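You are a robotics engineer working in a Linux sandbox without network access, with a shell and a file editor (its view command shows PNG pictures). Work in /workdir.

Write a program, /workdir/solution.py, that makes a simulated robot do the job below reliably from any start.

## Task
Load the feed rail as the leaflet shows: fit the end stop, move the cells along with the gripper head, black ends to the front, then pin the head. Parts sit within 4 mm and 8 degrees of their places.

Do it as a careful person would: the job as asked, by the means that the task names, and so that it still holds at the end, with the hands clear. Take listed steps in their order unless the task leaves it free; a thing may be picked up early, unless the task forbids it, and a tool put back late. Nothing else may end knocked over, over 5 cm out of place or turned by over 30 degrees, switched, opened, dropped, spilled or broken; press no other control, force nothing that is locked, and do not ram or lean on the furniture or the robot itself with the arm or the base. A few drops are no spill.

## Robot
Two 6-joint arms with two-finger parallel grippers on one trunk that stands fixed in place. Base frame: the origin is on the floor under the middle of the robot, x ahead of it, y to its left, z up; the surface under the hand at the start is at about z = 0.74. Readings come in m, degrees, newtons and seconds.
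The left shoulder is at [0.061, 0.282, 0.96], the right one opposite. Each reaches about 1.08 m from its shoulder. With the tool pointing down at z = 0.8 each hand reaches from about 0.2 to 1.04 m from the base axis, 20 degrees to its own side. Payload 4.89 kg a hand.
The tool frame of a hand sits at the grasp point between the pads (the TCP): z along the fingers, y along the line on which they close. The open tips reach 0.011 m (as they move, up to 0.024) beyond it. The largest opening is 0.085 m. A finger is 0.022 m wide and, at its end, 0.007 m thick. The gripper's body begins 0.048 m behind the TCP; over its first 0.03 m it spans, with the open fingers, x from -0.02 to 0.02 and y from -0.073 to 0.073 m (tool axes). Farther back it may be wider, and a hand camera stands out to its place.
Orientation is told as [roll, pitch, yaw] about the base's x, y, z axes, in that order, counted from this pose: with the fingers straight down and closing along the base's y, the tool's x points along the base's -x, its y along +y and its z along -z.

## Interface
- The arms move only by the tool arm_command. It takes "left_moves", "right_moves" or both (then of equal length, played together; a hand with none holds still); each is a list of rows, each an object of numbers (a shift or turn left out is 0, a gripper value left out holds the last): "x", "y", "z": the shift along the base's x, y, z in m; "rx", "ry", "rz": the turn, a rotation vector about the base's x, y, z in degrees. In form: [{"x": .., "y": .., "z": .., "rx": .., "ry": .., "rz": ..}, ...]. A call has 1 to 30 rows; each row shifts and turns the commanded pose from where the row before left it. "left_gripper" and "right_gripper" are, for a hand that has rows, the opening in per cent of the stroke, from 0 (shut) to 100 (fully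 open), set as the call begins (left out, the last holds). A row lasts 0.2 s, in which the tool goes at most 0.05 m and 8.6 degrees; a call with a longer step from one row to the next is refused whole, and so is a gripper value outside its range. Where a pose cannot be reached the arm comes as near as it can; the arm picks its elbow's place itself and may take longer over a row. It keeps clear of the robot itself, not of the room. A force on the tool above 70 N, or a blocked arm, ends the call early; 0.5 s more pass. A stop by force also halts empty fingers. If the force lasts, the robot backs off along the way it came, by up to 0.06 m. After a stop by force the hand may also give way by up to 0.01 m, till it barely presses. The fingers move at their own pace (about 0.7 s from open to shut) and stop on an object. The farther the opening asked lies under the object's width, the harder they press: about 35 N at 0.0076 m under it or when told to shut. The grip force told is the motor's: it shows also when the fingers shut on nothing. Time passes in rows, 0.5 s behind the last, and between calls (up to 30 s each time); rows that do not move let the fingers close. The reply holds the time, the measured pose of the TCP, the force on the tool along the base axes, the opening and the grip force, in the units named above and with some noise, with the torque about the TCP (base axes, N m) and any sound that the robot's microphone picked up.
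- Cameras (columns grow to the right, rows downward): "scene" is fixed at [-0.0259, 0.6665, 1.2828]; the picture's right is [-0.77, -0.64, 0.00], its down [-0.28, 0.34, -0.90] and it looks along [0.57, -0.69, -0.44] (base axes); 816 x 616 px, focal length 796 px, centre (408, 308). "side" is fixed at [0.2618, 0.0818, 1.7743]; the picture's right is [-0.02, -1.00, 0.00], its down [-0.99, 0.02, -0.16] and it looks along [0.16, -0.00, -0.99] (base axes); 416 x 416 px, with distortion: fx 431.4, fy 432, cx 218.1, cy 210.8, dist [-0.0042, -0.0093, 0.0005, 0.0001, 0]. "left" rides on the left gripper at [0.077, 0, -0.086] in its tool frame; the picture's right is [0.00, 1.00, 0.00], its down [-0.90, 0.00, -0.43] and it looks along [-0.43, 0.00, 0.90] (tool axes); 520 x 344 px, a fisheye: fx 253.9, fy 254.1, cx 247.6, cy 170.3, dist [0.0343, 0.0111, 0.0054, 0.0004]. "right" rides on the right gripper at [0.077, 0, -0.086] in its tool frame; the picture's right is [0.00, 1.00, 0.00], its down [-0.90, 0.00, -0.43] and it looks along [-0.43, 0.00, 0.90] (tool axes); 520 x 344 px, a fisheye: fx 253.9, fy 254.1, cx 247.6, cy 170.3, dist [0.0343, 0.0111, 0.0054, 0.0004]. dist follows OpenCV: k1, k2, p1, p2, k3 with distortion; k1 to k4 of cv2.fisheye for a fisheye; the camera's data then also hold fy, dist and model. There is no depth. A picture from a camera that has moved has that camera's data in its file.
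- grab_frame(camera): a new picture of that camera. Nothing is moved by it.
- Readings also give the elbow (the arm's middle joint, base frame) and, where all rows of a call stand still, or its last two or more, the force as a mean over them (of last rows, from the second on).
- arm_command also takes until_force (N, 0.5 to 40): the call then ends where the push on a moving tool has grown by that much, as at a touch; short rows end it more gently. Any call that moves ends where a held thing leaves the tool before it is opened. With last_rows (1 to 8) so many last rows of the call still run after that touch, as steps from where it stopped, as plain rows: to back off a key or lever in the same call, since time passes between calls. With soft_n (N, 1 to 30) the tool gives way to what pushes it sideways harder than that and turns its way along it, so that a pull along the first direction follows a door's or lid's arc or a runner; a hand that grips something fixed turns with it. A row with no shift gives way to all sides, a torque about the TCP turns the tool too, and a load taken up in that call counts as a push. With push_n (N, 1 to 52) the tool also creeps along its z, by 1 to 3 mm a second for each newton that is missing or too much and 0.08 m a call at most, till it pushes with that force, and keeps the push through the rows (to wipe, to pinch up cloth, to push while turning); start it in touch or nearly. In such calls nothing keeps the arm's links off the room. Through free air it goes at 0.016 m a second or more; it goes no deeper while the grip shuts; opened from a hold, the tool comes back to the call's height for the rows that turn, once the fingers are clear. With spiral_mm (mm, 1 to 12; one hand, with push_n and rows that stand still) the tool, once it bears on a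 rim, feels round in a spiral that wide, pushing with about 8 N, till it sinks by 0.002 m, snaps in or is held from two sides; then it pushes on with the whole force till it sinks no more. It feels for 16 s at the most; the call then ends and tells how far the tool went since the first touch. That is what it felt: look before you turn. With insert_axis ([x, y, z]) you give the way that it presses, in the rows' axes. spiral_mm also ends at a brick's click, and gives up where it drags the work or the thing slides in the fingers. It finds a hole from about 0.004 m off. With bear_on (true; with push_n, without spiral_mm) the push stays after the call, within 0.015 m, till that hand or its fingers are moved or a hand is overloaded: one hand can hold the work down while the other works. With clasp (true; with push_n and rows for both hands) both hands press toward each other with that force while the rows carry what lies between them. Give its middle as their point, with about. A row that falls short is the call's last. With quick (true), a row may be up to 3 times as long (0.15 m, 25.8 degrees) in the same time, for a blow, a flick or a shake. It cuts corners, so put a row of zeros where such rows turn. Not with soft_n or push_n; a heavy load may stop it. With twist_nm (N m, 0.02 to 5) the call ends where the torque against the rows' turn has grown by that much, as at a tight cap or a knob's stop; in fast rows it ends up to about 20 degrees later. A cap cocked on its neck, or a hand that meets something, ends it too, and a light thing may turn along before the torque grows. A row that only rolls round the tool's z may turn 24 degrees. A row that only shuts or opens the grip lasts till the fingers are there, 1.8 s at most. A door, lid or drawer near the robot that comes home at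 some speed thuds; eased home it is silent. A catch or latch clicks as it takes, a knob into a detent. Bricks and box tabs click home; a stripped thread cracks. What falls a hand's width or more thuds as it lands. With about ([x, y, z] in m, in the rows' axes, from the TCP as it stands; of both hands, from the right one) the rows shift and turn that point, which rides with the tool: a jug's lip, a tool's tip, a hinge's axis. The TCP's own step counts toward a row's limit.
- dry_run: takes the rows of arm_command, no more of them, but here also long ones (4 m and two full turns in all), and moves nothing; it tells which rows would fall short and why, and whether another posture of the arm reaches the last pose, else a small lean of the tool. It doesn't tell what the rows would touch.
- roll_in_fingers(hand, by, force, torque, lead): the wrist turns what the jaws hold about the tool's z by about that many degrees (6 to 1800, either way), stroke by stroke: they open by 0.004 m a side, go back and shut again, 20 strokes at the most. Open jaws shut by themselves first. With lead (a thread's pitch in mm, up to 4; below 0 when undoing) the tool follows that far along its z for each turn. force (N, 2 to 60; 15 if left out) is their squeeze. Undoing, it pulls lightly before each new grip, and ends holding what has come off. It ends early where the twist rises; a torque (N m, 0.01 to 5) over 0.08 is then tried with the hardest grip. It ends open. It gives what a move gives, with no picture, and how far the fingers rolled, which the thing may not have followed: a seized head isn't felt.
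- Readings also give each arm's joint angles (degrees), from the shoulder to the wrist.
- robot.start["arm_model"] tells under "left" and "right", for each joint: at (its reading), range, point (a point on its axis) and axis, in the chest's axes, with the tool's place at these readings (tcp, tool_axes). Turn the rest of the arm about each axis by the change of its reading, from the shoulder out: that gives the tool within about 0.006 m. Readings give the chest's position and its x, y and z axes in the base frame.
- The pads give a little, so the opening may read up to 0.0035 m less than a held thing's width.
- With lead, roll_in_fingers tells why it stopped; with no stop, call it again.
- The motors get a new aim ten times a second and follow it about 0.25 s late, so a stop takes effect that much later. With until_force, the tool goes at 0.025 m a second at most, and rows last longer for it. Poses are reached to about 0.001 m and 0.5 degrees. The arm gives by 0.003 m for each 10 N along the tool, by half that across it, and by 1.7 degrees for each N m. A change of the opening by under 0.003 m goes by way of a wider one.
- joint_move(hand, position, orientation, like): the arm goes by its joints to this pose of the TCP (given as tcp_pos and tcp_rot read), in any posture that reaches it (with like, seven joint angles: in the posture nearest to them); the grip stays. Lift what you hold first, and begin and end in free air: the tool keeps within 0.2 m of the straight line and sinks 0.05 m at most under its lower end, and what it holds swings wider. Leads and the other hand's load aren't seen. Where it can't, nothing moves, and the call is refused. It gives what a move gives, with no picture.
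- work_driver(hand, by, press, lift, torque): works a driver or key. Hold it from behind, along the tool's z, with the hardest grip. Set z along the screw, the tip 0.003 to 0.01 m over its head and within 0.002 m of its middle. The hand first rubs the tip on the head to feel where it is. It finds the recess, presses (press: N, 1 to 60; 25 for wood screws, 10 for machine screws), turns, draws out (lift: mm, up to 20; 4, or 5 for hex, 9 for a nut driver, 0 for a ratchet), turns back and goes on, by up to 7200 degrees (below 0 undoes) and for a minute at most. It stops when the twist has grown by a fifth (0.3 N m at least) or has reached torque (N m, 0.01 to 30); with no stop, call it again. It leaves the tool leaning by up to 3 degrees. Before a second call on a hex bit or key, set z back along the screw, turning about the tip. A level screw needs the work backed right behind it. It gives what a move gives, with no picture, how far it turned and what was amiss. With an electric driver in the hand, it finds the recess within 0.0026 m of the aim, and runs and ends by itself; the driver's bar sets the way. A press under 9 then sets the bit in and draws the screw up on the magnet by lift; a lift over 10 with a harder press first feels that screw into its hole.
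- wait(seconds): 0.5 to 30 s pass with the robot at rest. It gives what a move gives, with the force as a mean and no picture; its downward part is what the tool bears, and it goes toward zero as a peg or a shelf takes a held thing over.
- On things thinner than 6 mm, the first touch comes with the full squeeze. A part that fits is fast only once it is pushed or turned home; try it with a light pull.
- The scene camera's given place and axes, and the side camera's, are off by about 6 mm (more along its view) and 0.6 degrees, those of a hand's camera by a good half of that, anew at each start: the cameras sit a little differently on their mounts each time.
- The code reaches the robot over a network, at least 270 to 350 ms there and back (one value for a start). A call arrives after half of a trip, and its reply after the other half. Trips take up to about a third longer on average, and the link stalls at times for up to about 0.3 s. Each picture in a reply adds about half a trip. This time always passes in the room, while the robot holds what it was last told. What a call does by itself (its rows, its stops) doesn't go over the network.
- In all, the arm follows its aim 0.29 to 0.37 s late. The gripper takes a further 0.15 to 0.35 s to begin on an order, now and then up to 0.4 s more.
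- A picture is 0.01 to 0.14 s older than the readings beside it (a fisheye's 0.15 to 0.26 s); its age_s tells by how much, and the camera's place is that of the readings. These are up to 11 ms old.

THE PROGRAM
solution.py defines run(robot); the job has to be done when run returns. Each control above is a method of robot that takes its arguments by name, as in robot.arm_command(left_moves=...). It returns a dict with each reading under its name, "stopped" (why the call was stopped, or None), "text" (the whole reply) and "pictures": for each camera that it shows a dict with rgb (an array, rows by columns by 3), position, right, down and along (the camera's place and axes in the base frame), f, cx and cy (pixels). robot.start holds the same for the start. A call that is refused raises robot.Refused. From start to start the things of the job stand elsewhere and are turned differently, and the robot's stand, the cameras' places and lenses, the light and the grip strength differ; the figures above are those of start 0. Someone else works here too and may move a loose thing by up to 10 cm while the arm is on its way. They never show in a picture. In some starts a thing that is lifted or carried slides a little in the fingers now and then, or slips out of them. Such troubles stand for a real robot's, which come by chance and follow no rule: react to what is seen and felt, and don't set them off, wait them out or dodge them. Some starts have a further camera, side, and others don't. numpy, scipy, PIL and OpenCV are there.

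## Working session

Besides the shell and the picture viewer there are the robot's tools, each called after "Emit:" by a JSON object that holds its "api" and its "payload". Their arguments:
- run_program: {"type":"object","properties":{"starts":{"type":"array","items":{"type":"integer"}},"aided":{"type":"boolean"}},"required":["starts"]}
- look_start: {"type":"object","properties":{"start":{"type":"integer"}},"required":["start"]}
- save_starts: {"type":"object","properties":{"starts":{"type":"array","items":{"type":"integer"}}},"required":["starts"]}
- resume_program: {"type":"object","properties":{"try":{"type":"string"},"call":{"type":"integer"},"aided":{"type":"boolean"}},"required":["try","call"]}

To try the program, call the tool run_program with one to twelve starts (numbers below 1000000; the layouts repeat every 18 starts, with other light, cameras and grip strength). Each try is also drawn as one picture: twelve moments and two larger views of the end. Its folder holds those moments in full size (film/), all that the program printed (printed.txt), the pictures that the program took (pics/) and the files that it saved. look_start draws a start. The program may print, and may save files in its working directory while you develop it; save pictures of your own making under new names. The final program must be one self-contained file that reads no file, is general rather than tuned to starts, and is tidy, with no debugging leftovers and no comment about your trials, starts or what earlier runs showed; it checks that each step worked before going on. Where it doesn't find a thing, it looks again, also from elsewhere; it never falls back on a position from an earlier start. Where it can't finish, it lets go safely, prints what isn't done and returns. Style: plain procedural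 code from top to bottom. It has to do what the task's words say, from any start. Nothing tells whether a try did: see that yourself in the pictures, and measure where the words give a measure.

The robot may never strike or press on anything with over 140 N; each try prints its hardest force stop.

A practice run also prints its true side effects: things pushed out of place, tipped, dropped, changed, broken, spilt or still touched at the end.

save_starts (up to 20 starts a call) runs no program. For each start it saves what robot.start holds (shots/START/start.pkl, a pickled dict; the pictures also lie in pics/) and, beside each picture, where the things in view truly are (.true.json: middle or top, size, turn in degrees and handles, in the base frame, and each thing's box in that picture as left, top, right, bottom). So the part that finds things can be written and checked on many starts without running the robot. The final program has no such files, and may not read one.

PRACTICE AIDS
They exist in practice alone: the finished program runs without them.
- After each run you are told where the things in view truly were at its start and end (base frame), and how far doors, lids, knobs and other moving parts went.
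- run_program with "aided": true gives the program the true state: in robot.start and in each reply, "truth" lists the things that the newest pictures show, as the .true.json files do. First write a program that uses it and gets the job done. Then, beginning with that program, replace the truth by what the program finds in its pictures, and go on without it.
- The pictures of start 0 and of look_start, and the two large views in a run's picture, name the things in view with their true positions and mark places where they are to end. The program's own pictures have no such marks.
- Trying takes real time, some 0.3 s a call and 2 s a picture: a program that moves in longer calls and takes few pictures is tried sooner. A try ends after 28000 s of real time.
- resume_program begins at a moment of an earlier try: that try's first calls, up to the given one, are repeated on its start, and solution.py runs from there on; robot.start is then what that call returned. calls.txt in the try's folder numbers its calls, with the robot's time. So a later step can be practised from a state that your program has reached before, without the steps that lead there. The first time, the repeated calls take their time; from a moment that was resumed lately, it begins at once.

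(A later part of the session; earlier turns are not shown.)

```bash
cd /workdir/dev; cat p3_vision.py p4_fit.py
```

```text
HUES = {"red": (0, 13), "orange": (26, 11), "yellow": (49, 13), "blue": (224, 22)}
LEAST = {"dark": 0.4, "black": 0.4, "white": 0.5, **dict.fromkeys(HUES, 0.25)}


def tip_reach(gap):
    """How far the finger tips stand out beyond the TCP at this opening."""
    return 0.024 - 0.013 * (max(gap, 0) / 0.085) ** 2.3


def finger_solids(gap):
    """The gripper in its own frame: x ahead when it points down, z up."""
    g, tip = gap / 2 / MM, tip_reach(gap) / MM
    solids = [box("dark", (-18, 18), (-75, 75), (57, 100))]
    for s in (-1, 1):
        solids.append(box("dark", (-11, 11), sorted((s * g, s * (g + 12))), (-tip, 39 - tip)))
        solids.append(box("dark", (-14, 14), sorted((s * (g + 2), s * (g + 36))), (35 - tip, 60)))
    return solids


def tone_maps(rgb):
    """Per tone, how much each pixel looks like it; the grey table sets the white balance."""
    image = cv2.GaussianBlur(rgb.astype(np.float32), (0, 0), 0.7)
    grey = image.mean(2)
    plain = (np.ptp(image, axis=2) < 0.3 * grey) & (grey > np.percentile(grey, 55))
    image /= np.median(image[plain] if plain.any() else image.reshape(-1, 3), axis=0) + 1
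    hue, _, value = cv2.split(cv2.cvtColor(image, cv2.COLOR_RGB2HSV))
    colour = np.ptp(image, axis=2) / (value + 0.1)
    maps = {"rgb": image, "light": image.mean(2), "steel": image.mean(2), "dark": 1 - value, "white": image.min(2)}
    for tone, (middle, width) in HUES.items():
        maps[tone] = colour * np.exp(-(((hue - middle + 180) % 360 - 180) / width) ** 4)
    return dict(maps, black=maps["dark"] - maps["red"])


def mounted(view, mount):
    """The view with its camera corrected by a shift and a turn in the camera's own axes."""
    position, axes = view["told"]
    return dict(view, eye=position + axes.apply(mount[:3]), axes=axes * Rot.from_rotvec(mount[3:]))


def make_view(picture, hand_pose, gap, mount):
    axes = Rot.from_matrix(np.column_stack([picture[k] for k in ("right", "down", "along")]))
    view = {
        "told": (np.array(picture["position"]), axes),
        "focal": np.array([picture["f"], picture["fy"]]),
        "middle": np.array([picture["cx"], picture["cy"]]),
        "dist": np.r_[np.array(picture["dist"])[::-1], 1],
        "maps": tone_maps(picture["rgb"]),
        "fingers": (finger_solids(gap), hand_pose),
    }
    return mounted(view, mount)


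def project(view, points):
    d = (points - view["eye"]) @ view["axes"].as_matrix()
    r = np.hypot(d[..., :1], d[..., 1:2]) + 1e-12
    angle = np.minimum(np.arctan2(r, d[..., 2:]), 1.6)
    return view["middle"] + view["focal"] * d[..., :2] / r * angle * np.polyval(view["dist"], angle ** 2)


def in_picture(view, pixels):
    rows, columns = view["maps"]["light"].shape
    inside = ((pixels > 3) & (pixels < [columns - 4, rows - 4])).all(-1)
    return inside & (np.linalg.norm((pixels - view["middle"]) / view["focal"], axis=-1) < 1.0)


def sample(view, tone, pixels):
    """Values of a tone map at an (n, m, 2) array of pixels."""
    return cv2.remap(view["maps"][tone], pixels.astype(np.float32), None, cv2.INTER_LINEAR,
                     borderMode=cv2.BORDER_REPLICATE)


def first_hit(solids, eye, directions):
    """For each ray, the index of the first solid that it meets (-1: none) and how far that is."""
    d = np.where(np.abs(directions) < 1e-9, 1e-9, directions)
    index, depth = np.full(len(d), -1), np.full(len(d), np.inf)
    for i, (_, limits, is_round) in enumerate(solids):
        a, b = (limits[0] - eye) / d, (limits[1] - eye) / d
        enter, leave = np.minimum(a, b).max(1), np.maximum(a, b).min(1)
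        if is_round:
            offset, radius = (eye - limits.mean(0))[:2], np.ptp(limits[:, 0]) / 2
            square, half = (d[:, :2] ** 2).sum(1), d[:, :2] @ offset
            root = np.sqrt(np.maximum(half ** 2 - square * (offset @ offset - radius ** 2), 0))
            enter, leave = np.maximum(enter, (-half - root) / square), np.minimum(leave, (root - half) / square)
        hit = (enter < leave) & (enter > 0) & (enter < depth)
        index[hit], depth[hit] = i, enter[hit]
    return index, depth


def hidden(view, points, screens=()):
    """Which points lie behind the fingers or behind the given (solids, pose) pairs."""
    result = np.zeros(len(points), bool)
    for solids, pose in [view["fingers"], *screens]:
        eye = placed(inverse(pose), view["eye"])
        result |= first_hit(solids, eye, placed(inverse(pose), points) - eye)[1] < 0.99
    return result


def edge_points(solid, eye):
    """Points along the edges of a solid as seen from the eye, with the edges' directions."""
    _, limits, is_round = solid
    middle, half = limits.mean(0), np.ptp(limits, axis=0) / 2
    step = np.linalg.norm(eye - middle) / 90
    points, tangents, lines = [], [], []
    if is_round:
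        angle = np.linspace(0, 2 * np.pi, int(2 * np.pi * half[0] / step) + 8, endpoint=False)
        radial = np.column_stack([np.cos(angle), np.sin(angle), 0 * angle])
        for s in (-1, 1):
            points.append(middle + radial * half[0] + s * half[2] * Z)
            tangents.append(np.cross(Z, radial))
            away = eye - middle
            a = np.arctan2(away[1], away[0]) + s * np.arccos(min(half[0] / (np.hypot(*away[:2]) + 1e-9), 1))
            lines.append((middle + half[0] * np.array([np.cos(a), np.sin(a), 0]), 2))
    else:
        lines = [(middle + half * np.roll([0, a, b], axis), axis)
                 for axis in range(3) for a in (-1, 1) for b in (-1, 1)]
    for centre, axis in lines:
        count = min(int(2 * half[axis] / step), 40)
        along = np.linspace(-half[axis], half[axis], count + 2)[1:-1]
        points.append(centre + np.outer(along, np.eye(3)[axis]))
        tangents.append(np.tile(np.eye(3)[axis], (count, 1)))
    return np.vstack(points), np.vstack(tangents)


def outline(view, solids, pose, screens):
    """The visible outline of a model: points and outward directions in its frame, and their solids."""
    eye = placed(inverse(pose), view["eye"])
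    parts = [edge_points(solid, eye) for solid in solids]
    points, tangents = np.vstack([p for p, _ in parts]), np.vstack([t for _, t in parts])
    owner = np.concatenate([np.full(len(p), i) for i, (p, _) in enumerate(parts)])
    sight = points - eye
    across = unit(np.cross(sight, tangents)) * np.linalg.norm(sight, axis=1, keepdims=True)
    (a, depth_a), (b, depth_b) = (first_hit(solids, eye, sight + s * 0.002 * across) for s in (1, -1))
    across[a == owner] *= -1
    tones = np.array([solid[0] for solid in solids] + ["none"])
    keep = ((a == owner) | (b == owner)) & (tones[a] != tones[b]) & (np.minimum(depth_a, depth_b) > 0.97)
    keep &= (tones[a] != "skip") & (tones[b] != "skip")
    keep &= (np.where(a == owner, depth_a, depth_b) > 0.9) & in_picture(view, project(view, placed(pose, points)))
    points, across, owner = points[keep], across[keep], owner[keep]
    free = ~hidden(view, placed(pose, points + 0.008 * across), screens)
    return points[free], across[free], owner[free]


def match_edges(view, solids, pose, reach, screens=()):
    """Pair a model's outline with the picture's edges within reach (pixels)."""
    points, across, owner = outline(view, solids, pose, screens)
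    pixels = project(view, placed(pose, points))
    normals = unit(project(view, placed(pose, points + 0.002 * across)) - pixels)
    shift, found = np.zeros(len(points)), np.zeros(len(points), bool)
    steps = np.arange(-reach - 1.5, reach + 1.6, 0.5)
    tones = np.array([solid[0] for solid in solids])[owner]
    for tone in set(tones):
        group = tones == tone
        track = pixels[group, None] + steps[:, None] * normals[group, None]
        like, rgb = sample(view, tone, track), sample(view, "rgb", track)
        drop = like[:, :-6] - like[:, 6:]
        if tone == "steel":
            drop = np.abs(drop)
        slope = np.linalg.norm(rgb[:, 2:] - rgb[:, :-2], axis=2)
        merit = np.clip(drop, 0, 0.25) * slope[:, 2:-2] * np.exp(-(steps[3:-3] / (reach + 1)) ** 2)
        row, k = np.arange(len(track)), merit.argmax(1)
        found[group] = drop[row, k] > 0.08
        near = np.clip(k[:, None] + np.arange(5), 0, slope.shape[1] - 1)
        weight = np.take_along_axis(slope, near, 1) ** 4 + 1e-12
        shift[group] = (weight * steps[1:-1][near]).sum(1) / weight.sum(1)
    worth = np.where(tones == "steel", 0.3, 1)
    return {"points": points[found], "normals": normals[found], "owner": owner[found], "count": worth.sum(),
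            "pixels": (pixels + shift[:, None] * normals)[found], "close": worth[found & (np.abs(shift) < 1.2)].sum()}


def edge_errors(view, pose, match):
    return ((project(view, placed(pose, match["points"])) - match["pixels"]) * match["normals"]).sum(1)


def nudged(pose, change):
    """The pose after a shift and a turn (radians) about its own origin."""
    return pose[0] + change[:3], Rot.from_rotvec(change[3:]) * pose[1]


def freedom(shifts, turns, frame=UPRIGHT):
    """How far a fit may move a model along the axes of a frame: shifts in mm and turns in degrees."""
    return np.kron(np.eye(2), frame.as_matrix()) * np.r_[np.ones(3) * shifts * MM, np.ones(3) * np.radians(turns)]


def fit_edges(scene, solids, size, reaches, screens=()):
    """Find the numbers x for which the (view, pose) pairs scene(x) lay a model on the pictures' edges.

    Returns x and the share of the model's outline that then fits.
    """
    def errors(x):
        pixels = np.concatenate([edge_errors(view, pose, m) for (view, pose), m in zip(scene(x), matches)])
        return np.r_[x, np.sign(pixels) * np.sqrt(np.log1p((4 * pixels / reach) ** 2))]

    x = np.zeros(size)
    for reach in reaches:
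        matches = [match_edges(view, solids, pose, reach, screens) for view, pose in scene(x)]
        x = least_squares(errors, x, max_nfev=4).x
    return x, sum(m["close"] for m in matches) / (sum(m["count"] for m in matches) + 3)


def fit_pose(views, solids, guess, free, screens=(), reach=8):
    """The pose near a guess at which a model fits the views, and its share of fitting outline."""
    x, share = fit_edges(lambda x: [(view, nudged(guess, free @ x)) for view in views],
                         solids, 6, (reach, 4, 3, 2, 2), screens)
    return nudged(guess, free @ x), share


def colours_agree(view, solids, pose, screens):
    """Whether the picture has a part's own colours where the part would be seen."""
    eye = placed(inverse(pose), view["eye"])
    for i, (tone, limits, _) in enumerate(solids[:2]):
        points = np.random.default_rng(0).uniform(*limits, (200, 3))
        points = placed(pose, points[first_hit(solids, eye, points - eye)[0] == i])
        points = points[in_picture(view, project(view, points)) & ~hidden(view, points, screens)]
        like = np.median(sample(view, tone, project(view, points)[None])) if len(points) else 0
        if like < LEAST.get(tone, 0):
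            return False
    return True


def fit_part(views, kind, guesses, free, screens, reach=8):
    """The pose of a part that fits best, in outline and colours, and its share of fitting outline."""
    best = None, 0.55
    for guess in guesses:
        pose, share = fit_pose(views, PARTS[kind]["solids"], guess, free, screens, reach)
        if share > best[1] and colours_agree(views[0], PARTS[kind]["solids"], pose, screens):
            best = pose, share
        if best[1] > 0.95:
            break
    return best


def fit_mount(views, solids, pose):
    """Fit the camera's seat on the hand together with the pose of a model that all views show."""
    seat, free = freedom(4, 0.4), freedom(20, (0.05, 0.05, 5))
    x, share = fit_edges(lambda x: [(mounted(view, seat @ x[:6]), nudged(pose, free @ x[6:])) for view in views],
                         solids, 12, (10, 7, 4, 3, 2, 2))
    return seat @ x[:6], nudged(pose, free @ x[6:]), share


def patches(view, tone, length, width, height, screens=()):
    """Level patches of a tone and size that stand out at this height: (point, yaw), the clearest first."""
    step = min(width / 7, 0.007)
    a, b = np.mgrid[-128:128, -128:128] * step
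    grid = np.dstack([view["eye"][0] + a, view["eye"][1] + b, np.full(a.shape, height)])
    pixels = project(view, grid)
    covered = hidden(view, grid[::2, ::2].reshape(-1, 3), screens).reshape(128, 128).repeat(2, 0).repeat(2, 1)
    seen = in_picture(view, pixels) & ~covered
    ramp = {"dark": (0.4, 0.65), "white": (0.7, 1.3)}.get(tone, (0.1, 0.4))
    spectra = fft.rfft2(np.float32([np.interp(sample(view, tone, pixels), ramp, (0, 1)) * seen, seen]))

    def mean(mask):
        like, cover = fft.irfft2(spectra * fft.rfft2(fft.ifftshift(np.float32(mask / mask.sum()))))
        return like / (cover + 0.01), cover

    yaws = np.arange(0, 180, 150 * step / length if length > 1.5 * width else 180)
    scores = []
    for yaw in np.radians(yaws):
        along, across = np.abs(a * np.cos(yaw) + b * np.sin(yaw)), np.abs(b * np.cos(yaw) - a * np.sin(yaw))
        beyond = np.maximum(along - length / 2, across - width / 2) / step
        inner, inner_seen = mean((beyond > -3) & (beyond < 0))
        rim, rim_seen = mean((beyond > 0.5) & (beyond < 3))
        scores.append((inner - rim) * (inner_seen > 0.7) * (rim_seen > 0.4))
    score, which = np.max(scores, 0), np.argmax(scores, 0)
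    peaks = np.argwhere((score == cv2.dilate(score, np.ones((11, 11)))) & (score > 0.15))
    return [(grid[i, j], yaws[which[i, j]]) for i, j in sorted(peaks, key=lambda k: -score[tuple(k)])]


def rest_poses(kind, yaw):
    """The ways a part can rest: the height of its coloured body above the table, and its turn."""
    if kind == "end stop":
        poses = [(0.014, turn(Z, yaw) * turn(X, a)) for a in (0, 90, -90)]
        poses += [(0.031, turn(Z, yaw + a) * turn(Y, 134)) for a in (0, 180)]
        return poses + [(0.03, turn(Z, a) * turn(Y, 90)) for a in range(0, 360, 45)]
    if kind == "lock pin":
        poses = [(0.046, UPRIGHT), (0.01, turn(Y, 180))]
        return poses + [(0.009, turn(Z, a) * turn(Y, 90)) for a in range(0, 360, 30)]
    return [(0.014, turn(Z, yaw + a) * turn(Y, 90)) for a in ((0,) if kind == "divider" else (180, 0))]


def body_middle(kind, pose):
    return placed(pose, PARTS[kind]["solids"][0][1].mean(0))


def find_parts(views, kind, floor, allowed, screens):
    """The parts of a kind that rest at this height in the allowed places: (pose, share) pairs."""
    view, (tone, limits, _) = views[0], PARTS[kind]["solids"][0]
    width, _, length = np.sort(np.ptp(limits, axis=0))
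    level = rest_poses(kind, 0)[0][0]
    found = []
    for point, yaw in [p for p in patches(view, tone, length, width, floor + level, screens) if allowed(p[0])][:6]:
        sight = point - view["eye"]
        guesses = [(point + sight * (height - level) / sight[2] - rotation.apply(limits.mean(0)), rotation)
                   for height, rotation in rest_poses(kind, yaw)]
        found.append(fit_part(views, kind, guesses, freedom((6, 6, 3), (3, 3, 10)), screens))
    return [part for part in found if part[0]]


def refit_part(views, kind, pose, screens):
    """A part that was seen at about this pose, tried in all the ways it can rest there: (pose, share)."""
    limits = PARTS[kind]["solids"][0][1]
    x, y, _ = pose[1].apply(X if kind == "end stop" else Z)
    rotations = [pose[1]] + [rotation for _, rotation in rest_poses(kind, np.degrees(np.arctan2(y, x)))]
    guesses = [(body_middle(kind, pose) - rotation.apply(limits.mean(0)), rotation) for rotation in rotations]
    return fit_part(views, kind, guesses, freedom((6, 6, 3), (3, 3, 10)), screens)


def rail_solids(slide):
    return RAIL + [(tone, limits - slide * Y, is_round) for tone, limits, is_round in HEAD]


def find_rail(view):
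    """The pose of the rail, if the view shows it."""
    free = freedom((20, 20, 3), (0.05, 0.05, 5))
    for point, yaw in patches(view, "dark", 0.43, 0.15, TABLE + 0.01)[:4]:
        for rotation in (turn(Z, yaw - 90), turn(Z, yaw + 90)):
            guess = placed((point, rotation), [-0.02, -0.01, -0.01]), rotation
            pose, share = fit_pose([view], rail_solids(0), guess, free, reach=14)
            if share > 0.75:
                return pose
    return None
```

```bash
cd /workdir/dev; cat p5_arm.py p6_job.py
```

```text
def make_arm(robot, side):
    arm = {"robot": robot, "side": side, "reading": robot.start, "mount": np.zeros(6), "parked": False,
           "shoulder": np.add(robot.start["chest position"], robot.start["arm_model"][side]["point"][0])}
    arm["aim"] = hand_pose(arm)
    return arm


def hand_pose(arm):
    position, angles = (arm["reading"][arm["side"] + name] for name in ("_tcp_pos", "_tcp_rot"))
    return np.array(position), Rot.from_euler("xyz", angles, degrees=True)


def finger_gap(arm):
    return arm["reading"][arm["side"] + "_finger_gap"]


def overreach(arm, pose):
    """By how much a pose lies beyond the arm's easy reach."""
    wrist = placed(pose, 0.24 * Z) - arm["shoulder"]
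    return np.hypot(np.hypot(*wrist[:2]) - 0.11, wrist[2]) - 0.79


def hand_angles(arm, pose):
    """Roll, pitch and yaw of a pose, and how far it turns the last joint from its middle."""
    wrist = placed(pose, 0.24 * Z) - arm["shoulder"]
    aside = np.sign(arm["shoulder"][1]) * np.arcsin(min(0.133 / np.hypot(*wrist[:2]), 1))
    middle = np.degrees(np.arctan2(wrist[1], wrist[0]) + aside)
    twist = np.degrees(np.arctan2(*(pose[1].inv() * turn(Z, middle)).apply(Y)[:2]))
    roll, pitch, yaw = pose[1].as_euler("xyz", degrees=True)
    return (roll, pitch, yaw + 360 * round((middle + twist - yaw) / 360)), twist


def move(arm, poses, step=0.04, opening=None, **options):
    """Take the hand through the poses, with the fingers at this opening; False if it did not get there."""
    path = [arm["aim"]]
    for pose in poses:
        start, end = (np.r_[p[0], hand_angles(arm, p)[0]] for p in (path[-1], pose))
        count = int(max(np.linalg.norm((end - start)[:3]) / step, np.abs(end - start)[3:].sum() / 8)) + 1
        path += [(v[:3], Rot.from_euler("xyz", v[3:], degrees=True)) for v in np.linspace(start, end, count + 1)[1:]]
    steps = [np.r_[b[0] - a[0], (b[1] * a[1].inv()).as_rotvec(degrees=True)] for a, b in zip(path, path[1:])]
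    rows = [dict(zip(("x", "y", "z", "rx", "ry", "rz"), s.tolist())) for s in steps] + [{}]
    if opening is not None:
        options[arm["side"] + "_gripper"] = min(100 * opening / OPEN, 100)
    for first in range(0, len(rows), 30):
        arm["reading"] = arm["robot"].arm_command(**{arm["side"] + "_moves": rows[first:first + 30]}, **options)
        stopped = arm["reading"]["stopped"]
        if stopped:
            break

    # Rows count from the commanded pose, which the measured one only scatters about.
    now, aim = hand_pose(arm), path[-1]
    if stopped and steps:
        k = np.argmin([np.linalg.norm(p[0] - now[0]) for p in path[1:]])
        way = unit(steps[k][:3])
        aim = path[k][0] + way * (way @ (now[0] - path[k][0])), path[k + 1][1]
    error = np.r_[now[0] - aim[0], (now[1] * aim[1].inv()).as_rotvec()]
    near = np.linalg.norm(error[:3]) < 0.004 and np.linalg.norm(error[3:]) < 0.03
    arm["aim"] = nudged(aim, 0.2 * error) if near and (not stopped or "as was asked" in stopped) else now
    arm["parked"] = False
    return not stopped and same_pose(now, path[-1], 0.006, 4)


def raised(pose, height):
    """The pose, lifted to this height if it is lower."""
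    return np.maximum(pose[0], [-np.inf, -np.inf, height]), pose[1]


def backed(pose, distance):
    """The pose, drawn back along the fingers."""
    return placed(pose, distance * Z), pose[1]


def overhead(arm, pose, height):
    """The pose, lifted to this height and drawn toward the shoulder where that would be out of reach."""
    position, rotation = raised(pose, height)
    inward = unit((arm["shoulder"] - position) * [1, 1, 0])
    return position + inward * max(overreach(arm, (position, rotation)), 0), rotation


def travel(arm, pose, opening=OPEN):
    """Take the empty hand to a pose, above everything that stands in front of the leaflet."""
    for _ in range(2):
        if move(arm, [*(overhead(arm, p, TABLE + 0.19) for p in (arm["aim"], pose)), pose], opening=opening):
            return True
    return False


def park(arm):
    if not arm["parked"]:
        place = np.array([0.45, 1.07 * arm["shoulder"][1], 1.1])
        arm["parked"] = move(arm, [overhead(arm, arm["aim"], 1.0), (place, UPRIGHT)], opening=OPEN)


def look(arm):
    picture = arm["robot"].grab_frame(camera=arm["side"])["pictures"][arm["side"]]
    return make_view(picture, hand_pose(arm), finger_gap(arm), arm["mount"])


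def look_at(arm, spot, distance, angles=(0, 10, 0)):
    """A view of a spot in the rail's frame; the hand leans back where it would not reach."""
    target = placed(arm["rail"], spot)
    axis = unit(np.cross(target - arm["shoulder"], Z))
    for degrees in range(0, 45, 5):
        rotation = turn(axis, degrees) * arm["rail"][1] * Rot.from_euler("xyz", angles, degrees=True)
        pose = target + rotation.apply(distance * np.array([-0.3, 0, 0.954]) - CAMERA), rotation
        if overreach(arm, pose) < 0:
            travel(arm, pose)
            break
    return look(arm)


def hand_points(gap):
    """Points that fill the gripper, its camera and the wrist, in the hand's frame."""
    bulk = [box("dark", (-95, -40), (-18, 18), (68, 110)), box("dark", (-42, 42), (-42, 42), (85, 200))]
    grids = [np.meshgrid(*[np.linspace(a, b, min(int((b - a) / 0.006), 10) + 2) for a, b in limits.T])
             for _, limits, _ in finger_solids(gap) + bulk]
    return np.vstack([np.stack(grid, -1).reshape(-1, 3) for grid in grids])


def clashes(arm, pose, points, slide, margin=MM):
    """Whether the hand, at this pose, would meet the table, the rail or the leaflet, or reach under them."""
    points = placed(combined(inverse(arm["rail"]), pose), points)
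    points = points[points[:, 2] < 0.28]
    return (points[:, 2] < margin).any() or any(
        ((points[:, :2] > limits[0, :2] - margin).all(1) & (points < limits[1] + margin).all(1)).any()
        for _, limits, _ in rail_solids(slide) + LEAFLET)


def take_arm(job, side):
    """The arm that works next; the other one gets out of its way."""
    park(job["left" if side == "right" else "right"])
    return job[side]


def locate_rail(job):
    """A rough pose of the rail: from where the hands are, else from above other parts of the table."""
    for side in ("right", "left"):
        rail = find_rail(look(job[side]))
        if rail:
            return rail
    for side, x, y in [("right", 0.5, 0), ("right", 0.7, -0.1), ("right", 0.35, -0.1), ("right", 0.55, -0.35),
                       ("left", 0.7, 0.2), ("left", 0.5, 0.35)]:
        arm = take_arm(job, side)
        travel(arm, (np.array([x, y, 1.12]), UPRIGHT))
        rail = find_rail(look(arm))
        if rail:
            return rail
    return None


def calibrate(arm, rail):
    """Find how this hand's camera sits and where this arm has the rail, from five sides."""
    arm["rail"], s = rail, np.sign(arm["shoulder"][1])
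    stations = [(0.02, 0.11, 0.3, (0, 10, 0)), (0.02, 0.08, 0.25, (0, 0, -50 * s)), (0.02, 0.03, 0.25, (20 * s, 0, 0)),
                (0.02, 0.12, 0.25, (-20 * s, 0, 50 * s)), (-0.1, 0.08, 0.32, (0, 10, 0))]
    for _ in range(2):
        views = [look_at(arm, (x, s * y, 0.06), distance, angles) for x, y, distance, angles in stations]
        arm["mount"], arm["rail"], share = fit_mount(views, rail_solids(0), arm["rail"])
        if share > 0.7:
            return True
    return False


def rail_screen(job, arm):
    return [(rail_solids(job["slide"]), arm["rail"])]


def loose_parts(job, arm, views, kind):
    """The poses of the parts of a kind that the views show on the rail or on the table around it."""
    def on_rail(point):
        x, y, _ = placed(inverse(arm["rail"]), point)
        return -0.06 < x < 0.095 and (0.025 if kind in ROW_OF_CELLS else -0.2) < y < 0.21

    def on_table(point):
        x, y, _ = placed(inverse(arm["rail"]), point)
        return x < 0.15 and y < 0.4 and not (-0.05 < x < 0.09 and abs(y - 0.01) < 0.205)

    screens = rail_screen(job, arm)
    found = find_parts(views, kind, TABLE + 0.056, on_rail, screens) if job["mishap"] else []
    return found + sorted(find_parts(views, kind, TABLE, on_table, screens), key=lambda part: -part[1])


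def sightings(job, arm, kind):
    """Look for a part from one station after another, and yield each pose at which one is seen."""
    near = (-0.12, 0.06) if kind in ROW_OF_CELLS else (-0.11, -0.18)
    stations = [near, (-0.02, 0.08), (-0.02, -0.15), (-0.16, -0.08), (-0.14, 0.24), (-0.1, -0.36), near]
    for x, y in stations[job["mishap"]:]:
        for pose, _ in loose_parts(job, arm, [look_at(arm, (x, y, 0.02), 0.35)], kind):
            yield pose


def seat_of(arm, kind, offset=(0, 0, 0)):
    """The pose of a part in its seat, shifted by so many mm."""
    return combined(arm["rail"], (np.add(PARTS[kind]["seat"], offset) * MM, PARTS[kind]["level"]))


def spare_pose(arm, kind, pose):
    """A fallen part as it lies, but in the load zone and with its handle toward the robot."""
    x, y, _ = pose[1].apply(Z)
    rotation = turn(Z, 180 - np.degrees(np.arctan2(y, x))) * pose[1]
    _, limits, is_round = PARTS[kind]["solids"][0]
    height = limits[1, 0] if is_round else np.abs(rotation.inv().apply(Z))[:2] @ limits[1, :2]
    return combined(arm["rail"], (SPARE_PLACE + height * Z, rotation))


def like_poses(kind, pose):
    """The turns of a resting part that cannot be told apart, with a slight tilt taken as none."""
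    _, y, z = pose[1].as_matrix().T
    z = Z if z[2] > 0.96 else unit(z * [1, 1, abs(z[2]) > 0.12])
    if kind == "end stop":
        spins = (0, 180)
    elif z[2] == 1:
        spins = range(0, 360, 45)
    else:
        y, spins = np.cross(z, Z), (0, 25, -25, 180, 205, 155)
    y = unit(y - z * (z @ y))
    rotation = Rot.from_matrix(np.column_stack([np.cross(y, z), y, z]))
    flips = (0, 180) if kind == "divider" else (0,)
    return [(pose[0], rotation * turn(X, flip) * turn(Z, spin)) for flip in flips for spin in spins]


def grips(kind):
    """The poses that a part can have in the hand, each with a cost."""
    part = PARTS[kind]
    for twist in {"end stop": (0, 90), "lock pin": (0,)}.get(kind, (0, 180)):
        for pitch in range(-90, 91, 15):
            rotation = turn(Z, twist) * turn(Y, pitch)
            past_axis = np.sign(pitch) * max(7.5 - 11 * np.cos(np.radians(pitch)), 0)
            tips = turn(Z, twist).apply([-past_axis, 0, np.interp(abs(pitch), (0, 45, 90), part["tips"])]) * MM
            hand = backed((tips, rotation), tip_reach(part["width"] * MM))
            yield int(twist == 90), combined(inverse(hand), (np.zeros(3), part["level"]))


def easiest_hand(job, arm, kind, held, poses, picking):
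    """Of the hand poses that have the held part at one of these poses, the easiest that is free: (cost, pose)."""
    part, options = PARTS[kind], []
    for pose in poses:
        hand = combined(pose, inverse(held))
        if lean(hand) < (35 if pose[0][2] < TABLE + 0.045 else 55):
            twist = abs(hand_angles(arm, hand)[1])
            if twist < 170 and overreach(arm, raised(hand, TABLE + (part["carry"] + 30) * MM)) < 0:
                failed = sum(same_pose(hand, other, 0.015, 12) for other in job["blocked"])
                options.append((lean(hand) / 15 + (twist / (120 if picking else 240)) ** 2 + 3 * failed, hand))
    points = hand_points((part["width"] + 14 * picking) * MM)
    for cost, hand in sorted(options, key=lambda option: option[0]):
        if not clashes(arm, (hand[0] + (3 if picking else part["fall"]) * MM * Z, hand[1]), points, job["slide"]):
            return cost, hand
    return np.inf, None


def plan_move(job, arm, kind, pose, goal):
    """The easiest grip by which a part is taken from a pose to a goal, with the hand's pose at both ends."""
    options, ends = [], (like_poses(kind, pose), like_poses(kind, goal))
    for cost, held in grips(kind):
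        (a, grip), (b, end) = (easiest_hand(job, arm, kind, held, ends[i], picking=i == 0) for i in (0, 1))
        options.append((cost + a + b, grip, end))
    cost, grip, end = min(options, key=lambda option: option[0])
    return {"grip": grip, "opening": (PARTS[kind]["width"] + 14) * MM, "end": end} if cost < np.inf else None


def plan_pinch(job, arm, kind, pose):
    """Where no proper grip can be had: a wide pinch that takes the part to the load zone and tips it if upturned."""
    x, y, z = placed(inverse(arm["rail"]), body_middle(kind, pose))
    ahead, points = np.degrees(np.arctan2(*pose[1].apply(Z)[1::-1])), hand_points(OPEN)
    place = np.array([min(x, -0.068) if x < -0.05 else x, y, max(z + 0.012, 0.026)])
    end = combined(arm["rail"], (SPARE_PLACE + 0.026 * Z, turn(Y, -45 if lean(pose) > 110 else 0)))
    for yaw in (ahead, ahead + 180, 0):
        grip = combined(arm["rail"], (place, turn(Z, yaw)))
        if abs(hand_angles(arm, grip)[1]) < 170 and not clashes(arm, grip, points, job["slide"]):
            if max(overreach(arm, raised(p, TABLE + 0.2)) for p in (grip, end)) < 0.01:
                return {"grip": grip, "opening": OPEN, "end": end}
    return None


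def plan_grip(job, arm, kind, pose):
    """How to take a part to its seat ("held" is then its pose in the hand), else to the load zone."""
    plan = plan_move(job, arm, kind, pose, seat_of(arm, kind))
    if plan:
        return dict(plan, held=combined(inverse(plan["end"]), seat_of(arm, kind)))
    if kind not in ROW_OF_CELLS and 45 < lean(pose) < 110:
        if same_pose(pose, spare_pose(arm, kind, pose), 0.02, 10):
            return None
        plan = plan_move(job, arm, kind, pose, spare_pose(arm, kind, pose))
    return plan or plan_pinch(job, arm, kind, pose)


def holds(arm, kind=None):
    """Whether the shut fingers are as far apart as a part of this kind is wide, or as any part may be."""
    if kind:
        return abs(finger_gap(arm) - PARTS[kind]["width"] * MM) < 0.004
    return 0.004 < finger_gap(arm) < OPEN - 0.004


def close_views(job, arm, grip):
    """Two views of a grip's place: from right over it, where the hand ends, and from beside that."""
    rotation = grip[1] if lean(grip) < 35 else turn(Z, hand_angles(arm, grip)[0][2])
    views, points = [], hand_points(OPEN)
    for side in (0.05, 0):
        poses = [(grip[0] + rotation.apply([0, side, back]), rotation) for back in np.arange(0.06, 0.2, 0.015)]
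        pose = next((p for p in poses if not clashes(arm, p, points, job["slide"], 0.008)), None)
        if pose and overreach(arm, pose) < 0.02 and travel(arm, pose):
            views.insert(0, look(arm))
        elif not side:
            return None
    return views


def approach(job, arm, kind, pose):
    """Bring the open hand over a part until close looks agree with where the hand is; returns the plan."""
    plan = plan_grip(job, arm, kind, pose)
    grip = plan["grip"] if plan else (pose[0] + 0.02 * Z, UPRIGHT)
    for _ in range(4):
        views = close_views(job, arm, grip)
        if not views:
            return None
        found = loose_parts(job, arm, views, kind) + [refit_part(views, kind, pose, rail_screen(job, arm))]
        found = [(np.linalg.norm(body_middle(kind, p) - body_middle(kind, pose)) - 0.1 * s, p) for p, s in found if p]
        if not found:
            return None
        pose = min(found, key=lambda part: part[0])[1]
        plan = plan_grip(job, arm, kind, pose)
        if not plan or same_pose(plan["grip"], grip, 0.02, 15):
            return plan
        grip = plan["grip"]
    return None


def pick(job, arm, kind, plan):
    """Come down over the part and shut the fingers; where it is not caught, back off."""
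    grip, opening = plan["grip"], plan["opening"]
    move(arm, [backed(grip, 0.05)], step=0.015, opening=opening)
    touched = not move(arm, [grip], step=0.004, until_force=6)
    if same_pose(hand_pose(arm), grip, 0.006, 4):
        move(arm, [backed(arm["aim"], 0.0015)] * touched, opening=0)
        if holds(arm, kind if "held" in plan else None):
            return True
        move(arm, [], opening=opening)
    job["blocked"].append(grip)
    move(arm, [backed(grip, 0.06)], step=0.015)
    return False


def see_held(job, arm, kind, held, either_end):
    """Where the part now lies in the fingers, or None if it is not seen there."""
    view, hand = look(arm), hand_pose(arm)
    guesses = [held]
    if either_end:
        guesses += [(held[0] + held[1].apply([0, 0, z]), held[1] * turn(X, 180)) for z in (0, -0.009)]
    slid = [nudged(held, np.array([x, 0, z, 0, tilt, 0])) for tilt in (0, 0.2, -0.2, 0.45, -0.45)
            for x in (0, 0.009, -0.009) for z in (0, -0.007, 0.007)]
    along_part = hand[1] * turn(Y, np.degrees(np.arctan2(*held[1].apply(Z)[::2])))
    free = freedom((3, 0.5, 3), 0, hand[1]) + freedom(0, PARTS[kind]["play"], along_part)
    for trials, enough in ((guesses, 0.72), (slid, 0.55)):
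        pose, share = fit_part([view], kind, [combined(hand, g) for g in trials], free, rail_screen(job, arm),
                               reach=5 if kind == "lock pin" else 8)
        if pose and share > enough:
            return combined(inverse(hand), pose)
    return None


def off_seat(arm, kind, pose):
    """How far a part at this pose is from its seat, in mm along the rail's axes, and its lean in degrees."""
    offset = combined(inverse(seat_of(arm, kind)), pose)
    return *PARTS[kind]["level"].apply(offset[0]) / MM, lean(offset)


def insert(job, arm, kind, held):
    """Carry the gripped part to its seat and lower it in, a little elsewhere each time that it catches."""
    part = PARTS[kind]

    def hand_at(offset):
        return combined(seat_of(arm, kind, offset), inverse(held))

    x, _, z, _ = off_seat(arm, kind, combined(hand_pose(arm), held))
    x, z = max(x, -100 - part["seat"][0]), max(z + 80, part["carry"] - part["seat"][2])
    route = [hand_at(offset) for offset in ((x, part["lane"], z), (0, part["lane"], z), (0, 0, z))]
    if not move(arm, [raised(arm["aim"], route[0][0][2]), *route], step=0.02):
        return False
    for attempt in range(16):
        held = holds(arm, kind) and see_held(job, arm, kind, held, kind.endswith("cell") and attempt == 0)
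        if not held:
            return False
        aside = turn(Z, 137.5 * attempt).apply(X) * part["hunt"] * np.sqrt(max(attempt - 1, 0))
        way = [hand_at(aside + offset) for offset in part["way in"]]
        if lean(way[0]) > 60 or overreach(arm, way[0]) > 0.015:
            return False
        if move(arm, [raised(way[0], arm["aim"][0][2]), way[0]], step=0.01):
            move(arm, way[1:], step=0.002, until_force=part["touch"])
            if holds(arm, kind) and off_seat(arm, kind, combined(hand_pose(arm), held))[2] < part["slack"]:
                return True
            move(arm, [raised(arm["aim"], way[0][0][2] + 0.005)], step=0.008)
    return False


def let_go(arm):
    move(arm, [], opening=finger_gap(arm) + 0.009)
    move(arm, [backed(arm["aim"], 0.03), raised(backed(arm["aim"], 0.03), arm["aim"][0][2] + 0.07)], step=0.02)


def set_down(arm, pose):
    """Carry the held part till the hand is over this pose, and lower it until it stands."""
    height = TABLE + 0.2
    move(arm, [raised(arm["aim"], height), raised(pose, height), raised(pose, pose[0][2] + 0.035)], step=0.02)
    if holds(arm):
        move(arm, [(pose[0] - 0.015 * Z, pose[1])], step=0.002, until_force=3)
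    let_go(arm)


def seen_seated(job, arm, kind):
    """Look from two sides whether the part lies in its seat; a cell may lie anywhere in the load zone."""
    shifts = sorted(range(-60, 61, 12), key=abs) if kind in ROW_OF_CELLS else (0,)
    guesses = [seat_of(arm, kind, (0, y, 0)) for y in shifts]
    for roll, pitch in ((20, 0), (12, -10)):
        views = [look_at(arm, np.multiply(PARTS[kind]["seat"], MM), 0.22, (a, pitch, 0)) for a in (-roll, roll)]
        pose, _ = fit_part(views, kind, guesses, freedom((3, 8, 3), 3, arm["rail"][1]), rail_screen(job, arm))
        if pose:
            x, y, z, tilt = off_seat(arm, kind, pose)
            if abs(x) < 3.5 and abs(y) < 3.5 + 1.1 * max(shifts) and abs(z) < 2.5 and tilt < 5:
                return True
    return False


def find_slide(job, arm, view):
    """How far the head has been slid from its rear end, or None if it is not seen."""
    for slide in sorted(np.arange(0, STROKE + 0.01, 0.01), key=lambda s: abs(s - job["slide"])):
        guess = combined(arm["rail"], (-slide * Y, UPRIGHT))
        pose, share = fit_pose([view], HEAD, guess, freedom((0.3, 8, 0.3), 0, arm["rail"][1]))
        if share > 0.65:
            return -placed(inverse(arm["rail"]), pose[0])[1]
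    return None


def stroke_head(job, stay):
    """Take the head by its knob and push it home; unless it is to stay, draw it back again."""
    arm = take_arm(job, "left")

    def knob_at(slide):
        return combined(arm["rail"], (KNOB - slide * Y, UPRIGHT))

    for attempt in range(3):
        if attempt:
            slide = find_slide(job, arm, look_at(arm, (0.02, 0.1, 0.08), 0.24))
            if slide is None:
                continue
            job["slide"] = slide
        travel(arm, backed(knob_at(job["slide"]), 0.035), opening=0.04)
        if move(arm, [knob_at(job["slide"])], step=0.005, until_force=6):
            move(arm, [], opening=0)
        home = False
        if abs(finger_gap(arm) - 0.022) < 0.004:
            move(arm, [knob_at(STROKE + 0.0025)], step=0.006, until_force=15)
            home = np.linalg.norm(hand_pose(arm)[0] - knob_at(STROKE)[0]) < 0.003
            job["slide"] = STROKE if home and stay else 0.002
            if not (home and stay):
                move(arm, [knob_at(job["slide"])], step=0.015)
        move(arm, [], opening=0.04)
        move(arm, [backed(arm["aim"], 0.05)], step=0.02)
        if home:
            return True
    return False


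def keep_head_home(job, arm):
    """Push the head home again if it is seen to have been knocked back."""
    slide = find_slide(job, arm, look_at(arm, (0.02, 0.06, 0.08), 0.24))
    if slide is not None and slide < STROKE - 0.0018:
        job["slide"] = slide
        stroke_head(job, stay=True)


def fit_in(job, kind):
    """Find a part of this kind and put it into its seat; after a miss or a slip, find it anew."""
    sides = ["left", "right"] if kind in ROW_OF_CELLS else ["right", "left"]
    job["mishap"], job["blocked"] = False, []
    for _ in range(10):
        plan = None
        for side in sides:
            arm = take_arm(job, side)
            plan = next(filter(None, (approach(job, arm, kind, pose) for pose in sightings(job, arm, kind))), None)
            if plan:
                break
        if not plan:
            return False
        if not pick(job, arm, kind, plan):
            continue
        job["mishap"] = True
        if "held" not in plan:
            set_down(arm, plan["end"])
            continue
        if insert(job, arm, kind, plan["held"]):
            let_go(arm)
        elif holds(arm):
            set_down(arm, plan["grip"])
        if seen_seated(job, arm, kind):
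            return True
        if kind == "lock pin":
            keep_head_home(job, arm)
    return False


def row_complete(job):
    """Look whether the head is home and each cell lies in its place, with its black end to the front."""
    arm = take_arm(job, "left")
    unseen, home = set(range(len(ROW_OF_CELLS))), False
    for y, angles in ((-0.04, (0, -5, 0)), (-0.08, (0, -15, 0)), (0, (0, 10, 0))):
        view = look_at(arm, (0, y, 0.07), 0.23, angles)
        slide = find_slide(job, arm, view)
        home |= slide is not None and abs(slide - STROKE) < 0.002
        for i in list(unseen):
            kind = ROW_OF_CELLS[i]
            pose = seat_of(arm, kind, (0, -PARTS[kind]["seat"][1] - 21.3 * (len(ROW_OF_CELLS) - 1 - i), 0))
            if colours_agree(view, PARTS[kind]["solids"], pose, rail_screen(job, arm)):
                unseen.remove(i)
        if home and not unseen:
            return True
    return False


def load_rail(job):
    """Work through the leaflet; returns what is not done, or None."""
    rail = locate_rail(job)
    if not rail or not all(calibrate(take_arm(job, side), rail) for side in ("left", "right")):
        return "the rail was not found, so nothing is fitted"
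    if not fit_in(job, "end stop"):
        return "the end stop, the cells and the pin are not fitted"
    for number, kind in enumerate(ROW_OF_CELLS, 1):
        if not fit_in(job, kind):
            return f"piece {number} of the row ({kind}), those after it and the pin are not fitted"
        if not stroke_head(job, stay=number == len(ROW_OF_CELLS)):
            return f"the head did not push piece {number} home; those after it and the pin are not fitted"
    if not row_complete(job):
        return "the row does not look as the leaflet shows, and the head is not pinned"
    if not fit_in(job, "lock pin"):
        return "the head is not pinned"
    return None


def run(robot):
    job = {"left": make_arm(robot, "left"), "right": make_arm(robot, "right"), "slide": 0}
    undone = load_rail(job)
    for side in ("left", "right"):
        park(job[side])
    print(f"Not finished: {undone}." if undone else "The rail is loaded and the head is pinned.")
```

```bash
cd /workdir/dev; cat wrap.py stress.py s3.py util.py; ls /workdir /workdir/runs 2>/dev/null | head -60
```

```text
import pickle as _pk, time as _tm
_N = [0]; _T = [None]
def _mm(v): return np.round(np.asarray(v) * 1000, 1).tolist()
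def _ps(p): return None if p is None else (_mm(p[0]), np.round(p[1].as_euler("xyz", degrees=True)).astype(int).tolist())
def _ax(p): return None if p is None else (_mm(p[0]), np.round(p[1].apply(Z), 2).tolist())
def _log(*a):
    with open("log.txt", "a") as f: print(*a, file=f)
def _near(p):
    c = [t for t in (_T[0] or []) if t["name"][:3] in ("tri", "rou", "end", "loc")]
    if not c: return ""
    t = min(c, key=lambda t: np.linalg.norm(np.array(t["centre"]) - p))
    return f"true {t['centre']} {t['yaw']} {t['tilt']} err {_mm(p - t['centre'])}"
_look, _move = look, move
def look(arm):
    import sys
    g = arm["robot"].grab_frame(camera=arm["side"]); pic = dict(g["pictures"][arm["side"]])
    v = make_view(pic, hand_pose(arm), finger_gap(arm), arm["mount"]); _N[0] += 1; r = arm["reading"]; _T[0] = g.get("truth")
    f = sys._getframe(1)
    while f.f_code.co_name in ("look_at", "<listcomp>", "close_views"): f = f.f_back
    _pk.dump(dict(pic=pic, truth=_T[0], mount=arm["mount"], rail=arm.get("rail"), r={k: x for k, x in r.items() if k not in ("pictures", "truth")}), open(f"{_N[0]:03d}_{f.f_code.co_name}.pkl", "wb"))
    return v
def move(arm, poses, step=0.04, opening=None, **o):
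    ok = _move(arm, poses, step, opening, **o); r = arm["reading"]
    odd = [l for l in r["text"].split("\n") if "heard" in l or "reach" in l or "short" in l]
    if (r["stopped"] and "as was asked" not in r["stopped"]) or odd:
        print("!!", r["time"], r["stopped"], odd); _log("!!", r["time"], r["stopped"], odd, _ps(hand_pose(arm)))
    if not ok and not r["stopped"]: _log("!! missed", r["time"], _ps(hand_pose(arm)), poses and _ps(poses[-1]), r[arm["side"] + "_joint angles"])
    if "until_force" in o: _log("   guarded", r["time"], "touch" if r["stopped"] else "free", _mm(hand_pose(arm)[0] - poses[-1][0]), r[arm["side"] + "_wrist_force"], "gap", _mm(finger_gap(arm)))
    return ok
def _wrap(name, show):
    g = globals()[name]
    def f(*a, **k):
        out = g(*a, **k); _log(f"[{_N[0]}]", name, show(out, *a, **k)); return out
    globals()[name] = f
_wrap("calibrate", lambda o, arm, rail: (o, arm["side"], _mm(arm["mount"][:3]), _ps(arm["rail"])))
_wrap("loose_parts", lambda o, job, arm, v, kind: (kind, [(_ax(p), round(float(s), 2), _near(p[0])) for p, s in o]))
_wrap("refit_part", lambda o, *a: (o[0] and (_ax(o[0]), round(float(o[1]), 2), _near(o[0][0]))))
_wrap("approach", lambda o, job, arm, kind, p: (arm["side"], o and (_ps(o["grip"]), _ps(o["end"]), "held" in o, o["opening"])))
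_wrap("pick", lambda o, job, arm, *a: (o, _mm(finger_gap(arm)), arm["reading"][arm["side"] + "_grasp_force"]))
_wrap("see_held", lambda o, job, arm, kind, *a: (_ax(o), o and _near(placed(hand_pose(arm), o[0]))))
_wrap("off_seat", lambda o, arm, kind, p: (kind, np.round(o, 1).tolist(), _near(p[0])))
for _n in ("insert", "set_down", "seen_seated", "fit_in", "stroke_head", "row_complete", "find_slide"):
    _wrap(_n, lambda o, *a, **k: (o, [x for x in a if isinstance(x, str)]))

_insert, _load = insert, load_rail
_S = {"rng": None, "todo": []}
def insert(job, arm, kind, held):
    rng = _S["rng"]
    if kind not in _S["todo"]: return _insert(job, arm, kind, held)
    _S["todo"].remove(kind); part = PARTS[kind]
    hand_at = lambda o: combined(seat_of(arm, kind, o), inverse(held))
    x, _, z, _ = off_seat(arm, kind, combined(hand_pose(arm), held))
    x, z = max(x, -100 - part["seat"][0]), max(z + 80, part["carry"] - part["seat"][2])
    route = [hand_at(o) for o in ((x, part["lane"], z), (0, part["lane"], z), (0, 0, z))]
    path = [arm["aim"], raised(arm["aim"], route[0][0][2]), *route]
    L = np.r_[0, np.cumsum([np.linalg.norm(b[0] - a[0]) + 1e-6 for a, b in zip(path, path[1:])])]
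    u = rng.uniform(0.03, L[-1]); k = int(np.searchsorted(L, u)); t = (u - L[k - 1]) / (L[k] - L[k - 1])
    a, b = (np.r_[p[0], hand_angles(arm, p)[0]] for p in (path[k - 1], path[k])); v = a + t * (b - a)
    tilt = rng.uniform(-1, 1, 2) * (TILT if k > 1 else 0)
    p = v[:3], Rot.from_euler("xyz", v[3:] + [*tilt, 0], degrees=True)
    move(arm, path[1:k] + [p], step=0.02)
    move(arm, [(p[0] + unit(b - a)[:3] * 0.02, p[1])], step=0.005, opening=(part["width"] + 12) * MM)
    move(arm, [], opening=0)
    _log("## dropped", kind, _ps(combined(inverse(arm["rail"]), p)))
    if holds(arm, kind): return _insert(job, arm, kind, held)
    return False
def load_rail(job):
    _S["rng"] = rng = np.random.default_rng(int(job["left"]["robot"].start["pictures"]["scene"]["rgb"].sum()) + SEED)
    if MODE == "cells":
        _S["todo"] = [str(k) for k in rng.choice(ROW_OF_CELLS, 3, replace=False)]
        return _load(job)
    _S["todo"] = ["end stop", "lock pin"]
    rail = locate_rail(job)
    for side in ("left", "right"): calibrate(take_arm(job, side), rail)
    a = fit_in(job, "end stop") if "stop" in MODE else None
    b = (a is not False and stroke_head(job, stay=True) and fit_in(job, "lock pin")) if "pin" in MODE else None
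    return f"stress stop={a} pin={b}"
from util import *
import time
for run,ns in (('015_start3',(22,(24,23),(28,27),29,33,(26,25))),('015_start0',(19,(21,20),27,34,(36,35))),('015_start1',(22,(24,23),(31,30)))):
  prev=None
  for n in ns:
    vs=[loadlog(pic_of(run,k)) for k in np.atleast_1d(n)]; v=vs[0]; t=true_of(v,'end stop')
    job={'slide':0,'mishap':True}; arm={'rail':v['rail']}; t0=time.time()
    F=loose_parts(job,arm,vs,'end stop')
    if len(vs)>1 and prev: F.append(refit_part(vs,'end stop',prev,rail_screen(job,arm)))
    F=[f for f in F if f[0]]
    if F: prev=max(F,key=lambda f:f[1])[0]
    print(run,n,t['tilt'],[(np.round((p[0]-t['centre'])*1000).tolist(),round(lean(p)),round(float(s),2)) for p,s in F],round(time.time()-t0,1))
old=[(('dark' if t=='black' else t),l,r) for t,l,r in MODELS['end stop']]
for name,m in (('old',old),('new',MODELS['end stop'])):
  E=[]
  for f in sorted(glob.glob('../runs/012_*/01[3-6]_see_held.pkl')):
    v=loadlog(f); t=true_of(v,'end stop')
    if np.linalg.norm(np.array(t['centre'])-v['handpose'][0])>0.05: continue
    p=(np.array(t['centre'])+[0,0.001,0],turn(Z,t['yaw']+90))
    q,s=fit_pose([v],m,p,freedom((3,.5,3),(.7,4,3),v['handpose'][1]))
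    E.append([*(q[0]-p[0])*1000,*(q[1]*p[1].inv()).as_rotvec(degrees=True),s])
  print(name,len(E),np.round(np.mean(E,0),2),np.round(np.std(E,0),2))
import glob,pickle,os
for f in sorted(glob.glob('/workdir/dev/p[1-6]_*.py')): exec(compile(open(f).read(),f,'exec'))
MODELS={k:p['solids'] for k,p in PARTS.items()}
from vis import save,sheet
def hp(r,h): return np.array(r[h+'_tcp_pos']),Rot.from_euler('xyz',r[h+'_tcp_rot'],degrees=True)
def loadv(f,mount=np.zeros(6)):
    d=pickle.load(open(f,'rb')); r=d['r']; pic=d['pic']
    h=min(('left','right'),key=lambda h:np.linalg.norm(np.array(r[h+'_tcp_pos'])-pic['position']))
    if isinstance(mount,dict): mount=mount[h]
    v=make_view(pic,hp(r,h),r[h+'_finger_gap'],mount); v['rgb']=pic['rgb']; v['truth']=d.get('truth'); v['hand']=h; v['r']=r; v['file']=f
    return v
def overlay(v,items,k=3,crop=None,fingers=False,gamma=0.75):
    im=cv2.resize((255*(v['rgb']/255.)**gamma).astype(np.uint8),None,fx=k,fy=k,interpolation=cv2.INTER_CUBIC)
    allp=[]
    if fingers: items=items+[(v['fingers'][0],v['fingers'][1],None)]
    for solids,pose,scr in items:
        vv=v if scr is not None else dict(v,fingers=([],pose))
        pts,_,own=outline(vv,solids,pose,scr or [])
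        uv=project(v,placed(pose,pts)); allp.append(uv)
        for u in uv: cv2.circle(im,tuple(np.round(((u+.5)*k-.5)*16).astype(int).tolist()),16,(0,255,0),-1,cv2.LINE_AA,4)
    if crop:
        c=np.round((allp[0].mean(0) if len(allp[0]) else np.array([260,170]))*k).astype(int)
        im=np.pad(im,((crop,crop),(crop,crop),(0,0)))[c[1]+crop//2:c[1]+crop//2+crop,c[0]+crop//2:c[0]+crop//2+crop]
    return im[::-1,::-1]
def loadlog(f):
    D=pickle.load(open(f,'rb')); v=loadv(f,D['mount']); v['rail']=D['rail']; v['handpose']=v['fingers'][1]; return v
def pic_of(d,n): return glob.glob(f'../runs/{d}/{int(n):03d}_*.pkl')[0]
def true_of(v,name,near=None):
    c=[t for t in v['truth'] if name in t['name']]
    if near is not None: c.sort(key=lambda t:np.linalg.norm(np.array(t['centre'])-near))
    return c[0] if c else None
def rays(view, pixels):
    xy = (pixels - view["middle"]) / view["focal"]
    angle = r = np.linalg.norm(xy, axis=-1, keepdims=True) + 1e-12
    for _ in range(6):
        angle = r / np.polyval(view["dist"], angle ** 2)
    return np.concatenate([xy / r * np.sin(angle), np.cos(angle)], -1) @ view["axes"].as_matrix().T


/workdir:
dev
pics
runs
shots
solution.py
start0
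truth.py
v

/workdir/runs:
002_start0
003_start0
004_start0
005_start1
005_start16
005_start2
005_start7
006_start7
007_start0
007_start3
008_start0
008_start3
009_start1
009_start10
009_start11
009_start12
009_start16
009_start2
009_start4
009_start5
009_start6
009_start7
009_start8
009_start9
010_start5
011_start3
012_start18
012_start19
012_start20
012_start21
012_start22
012_start23
012_start24
012_start25
012_start31
012_start32
012_start33
012_start35
013_start44
013_start45
013_start46
013_start47
014_start0
014_start1
014_start12
014_start16
014_start2
014_start3
014_start5
```

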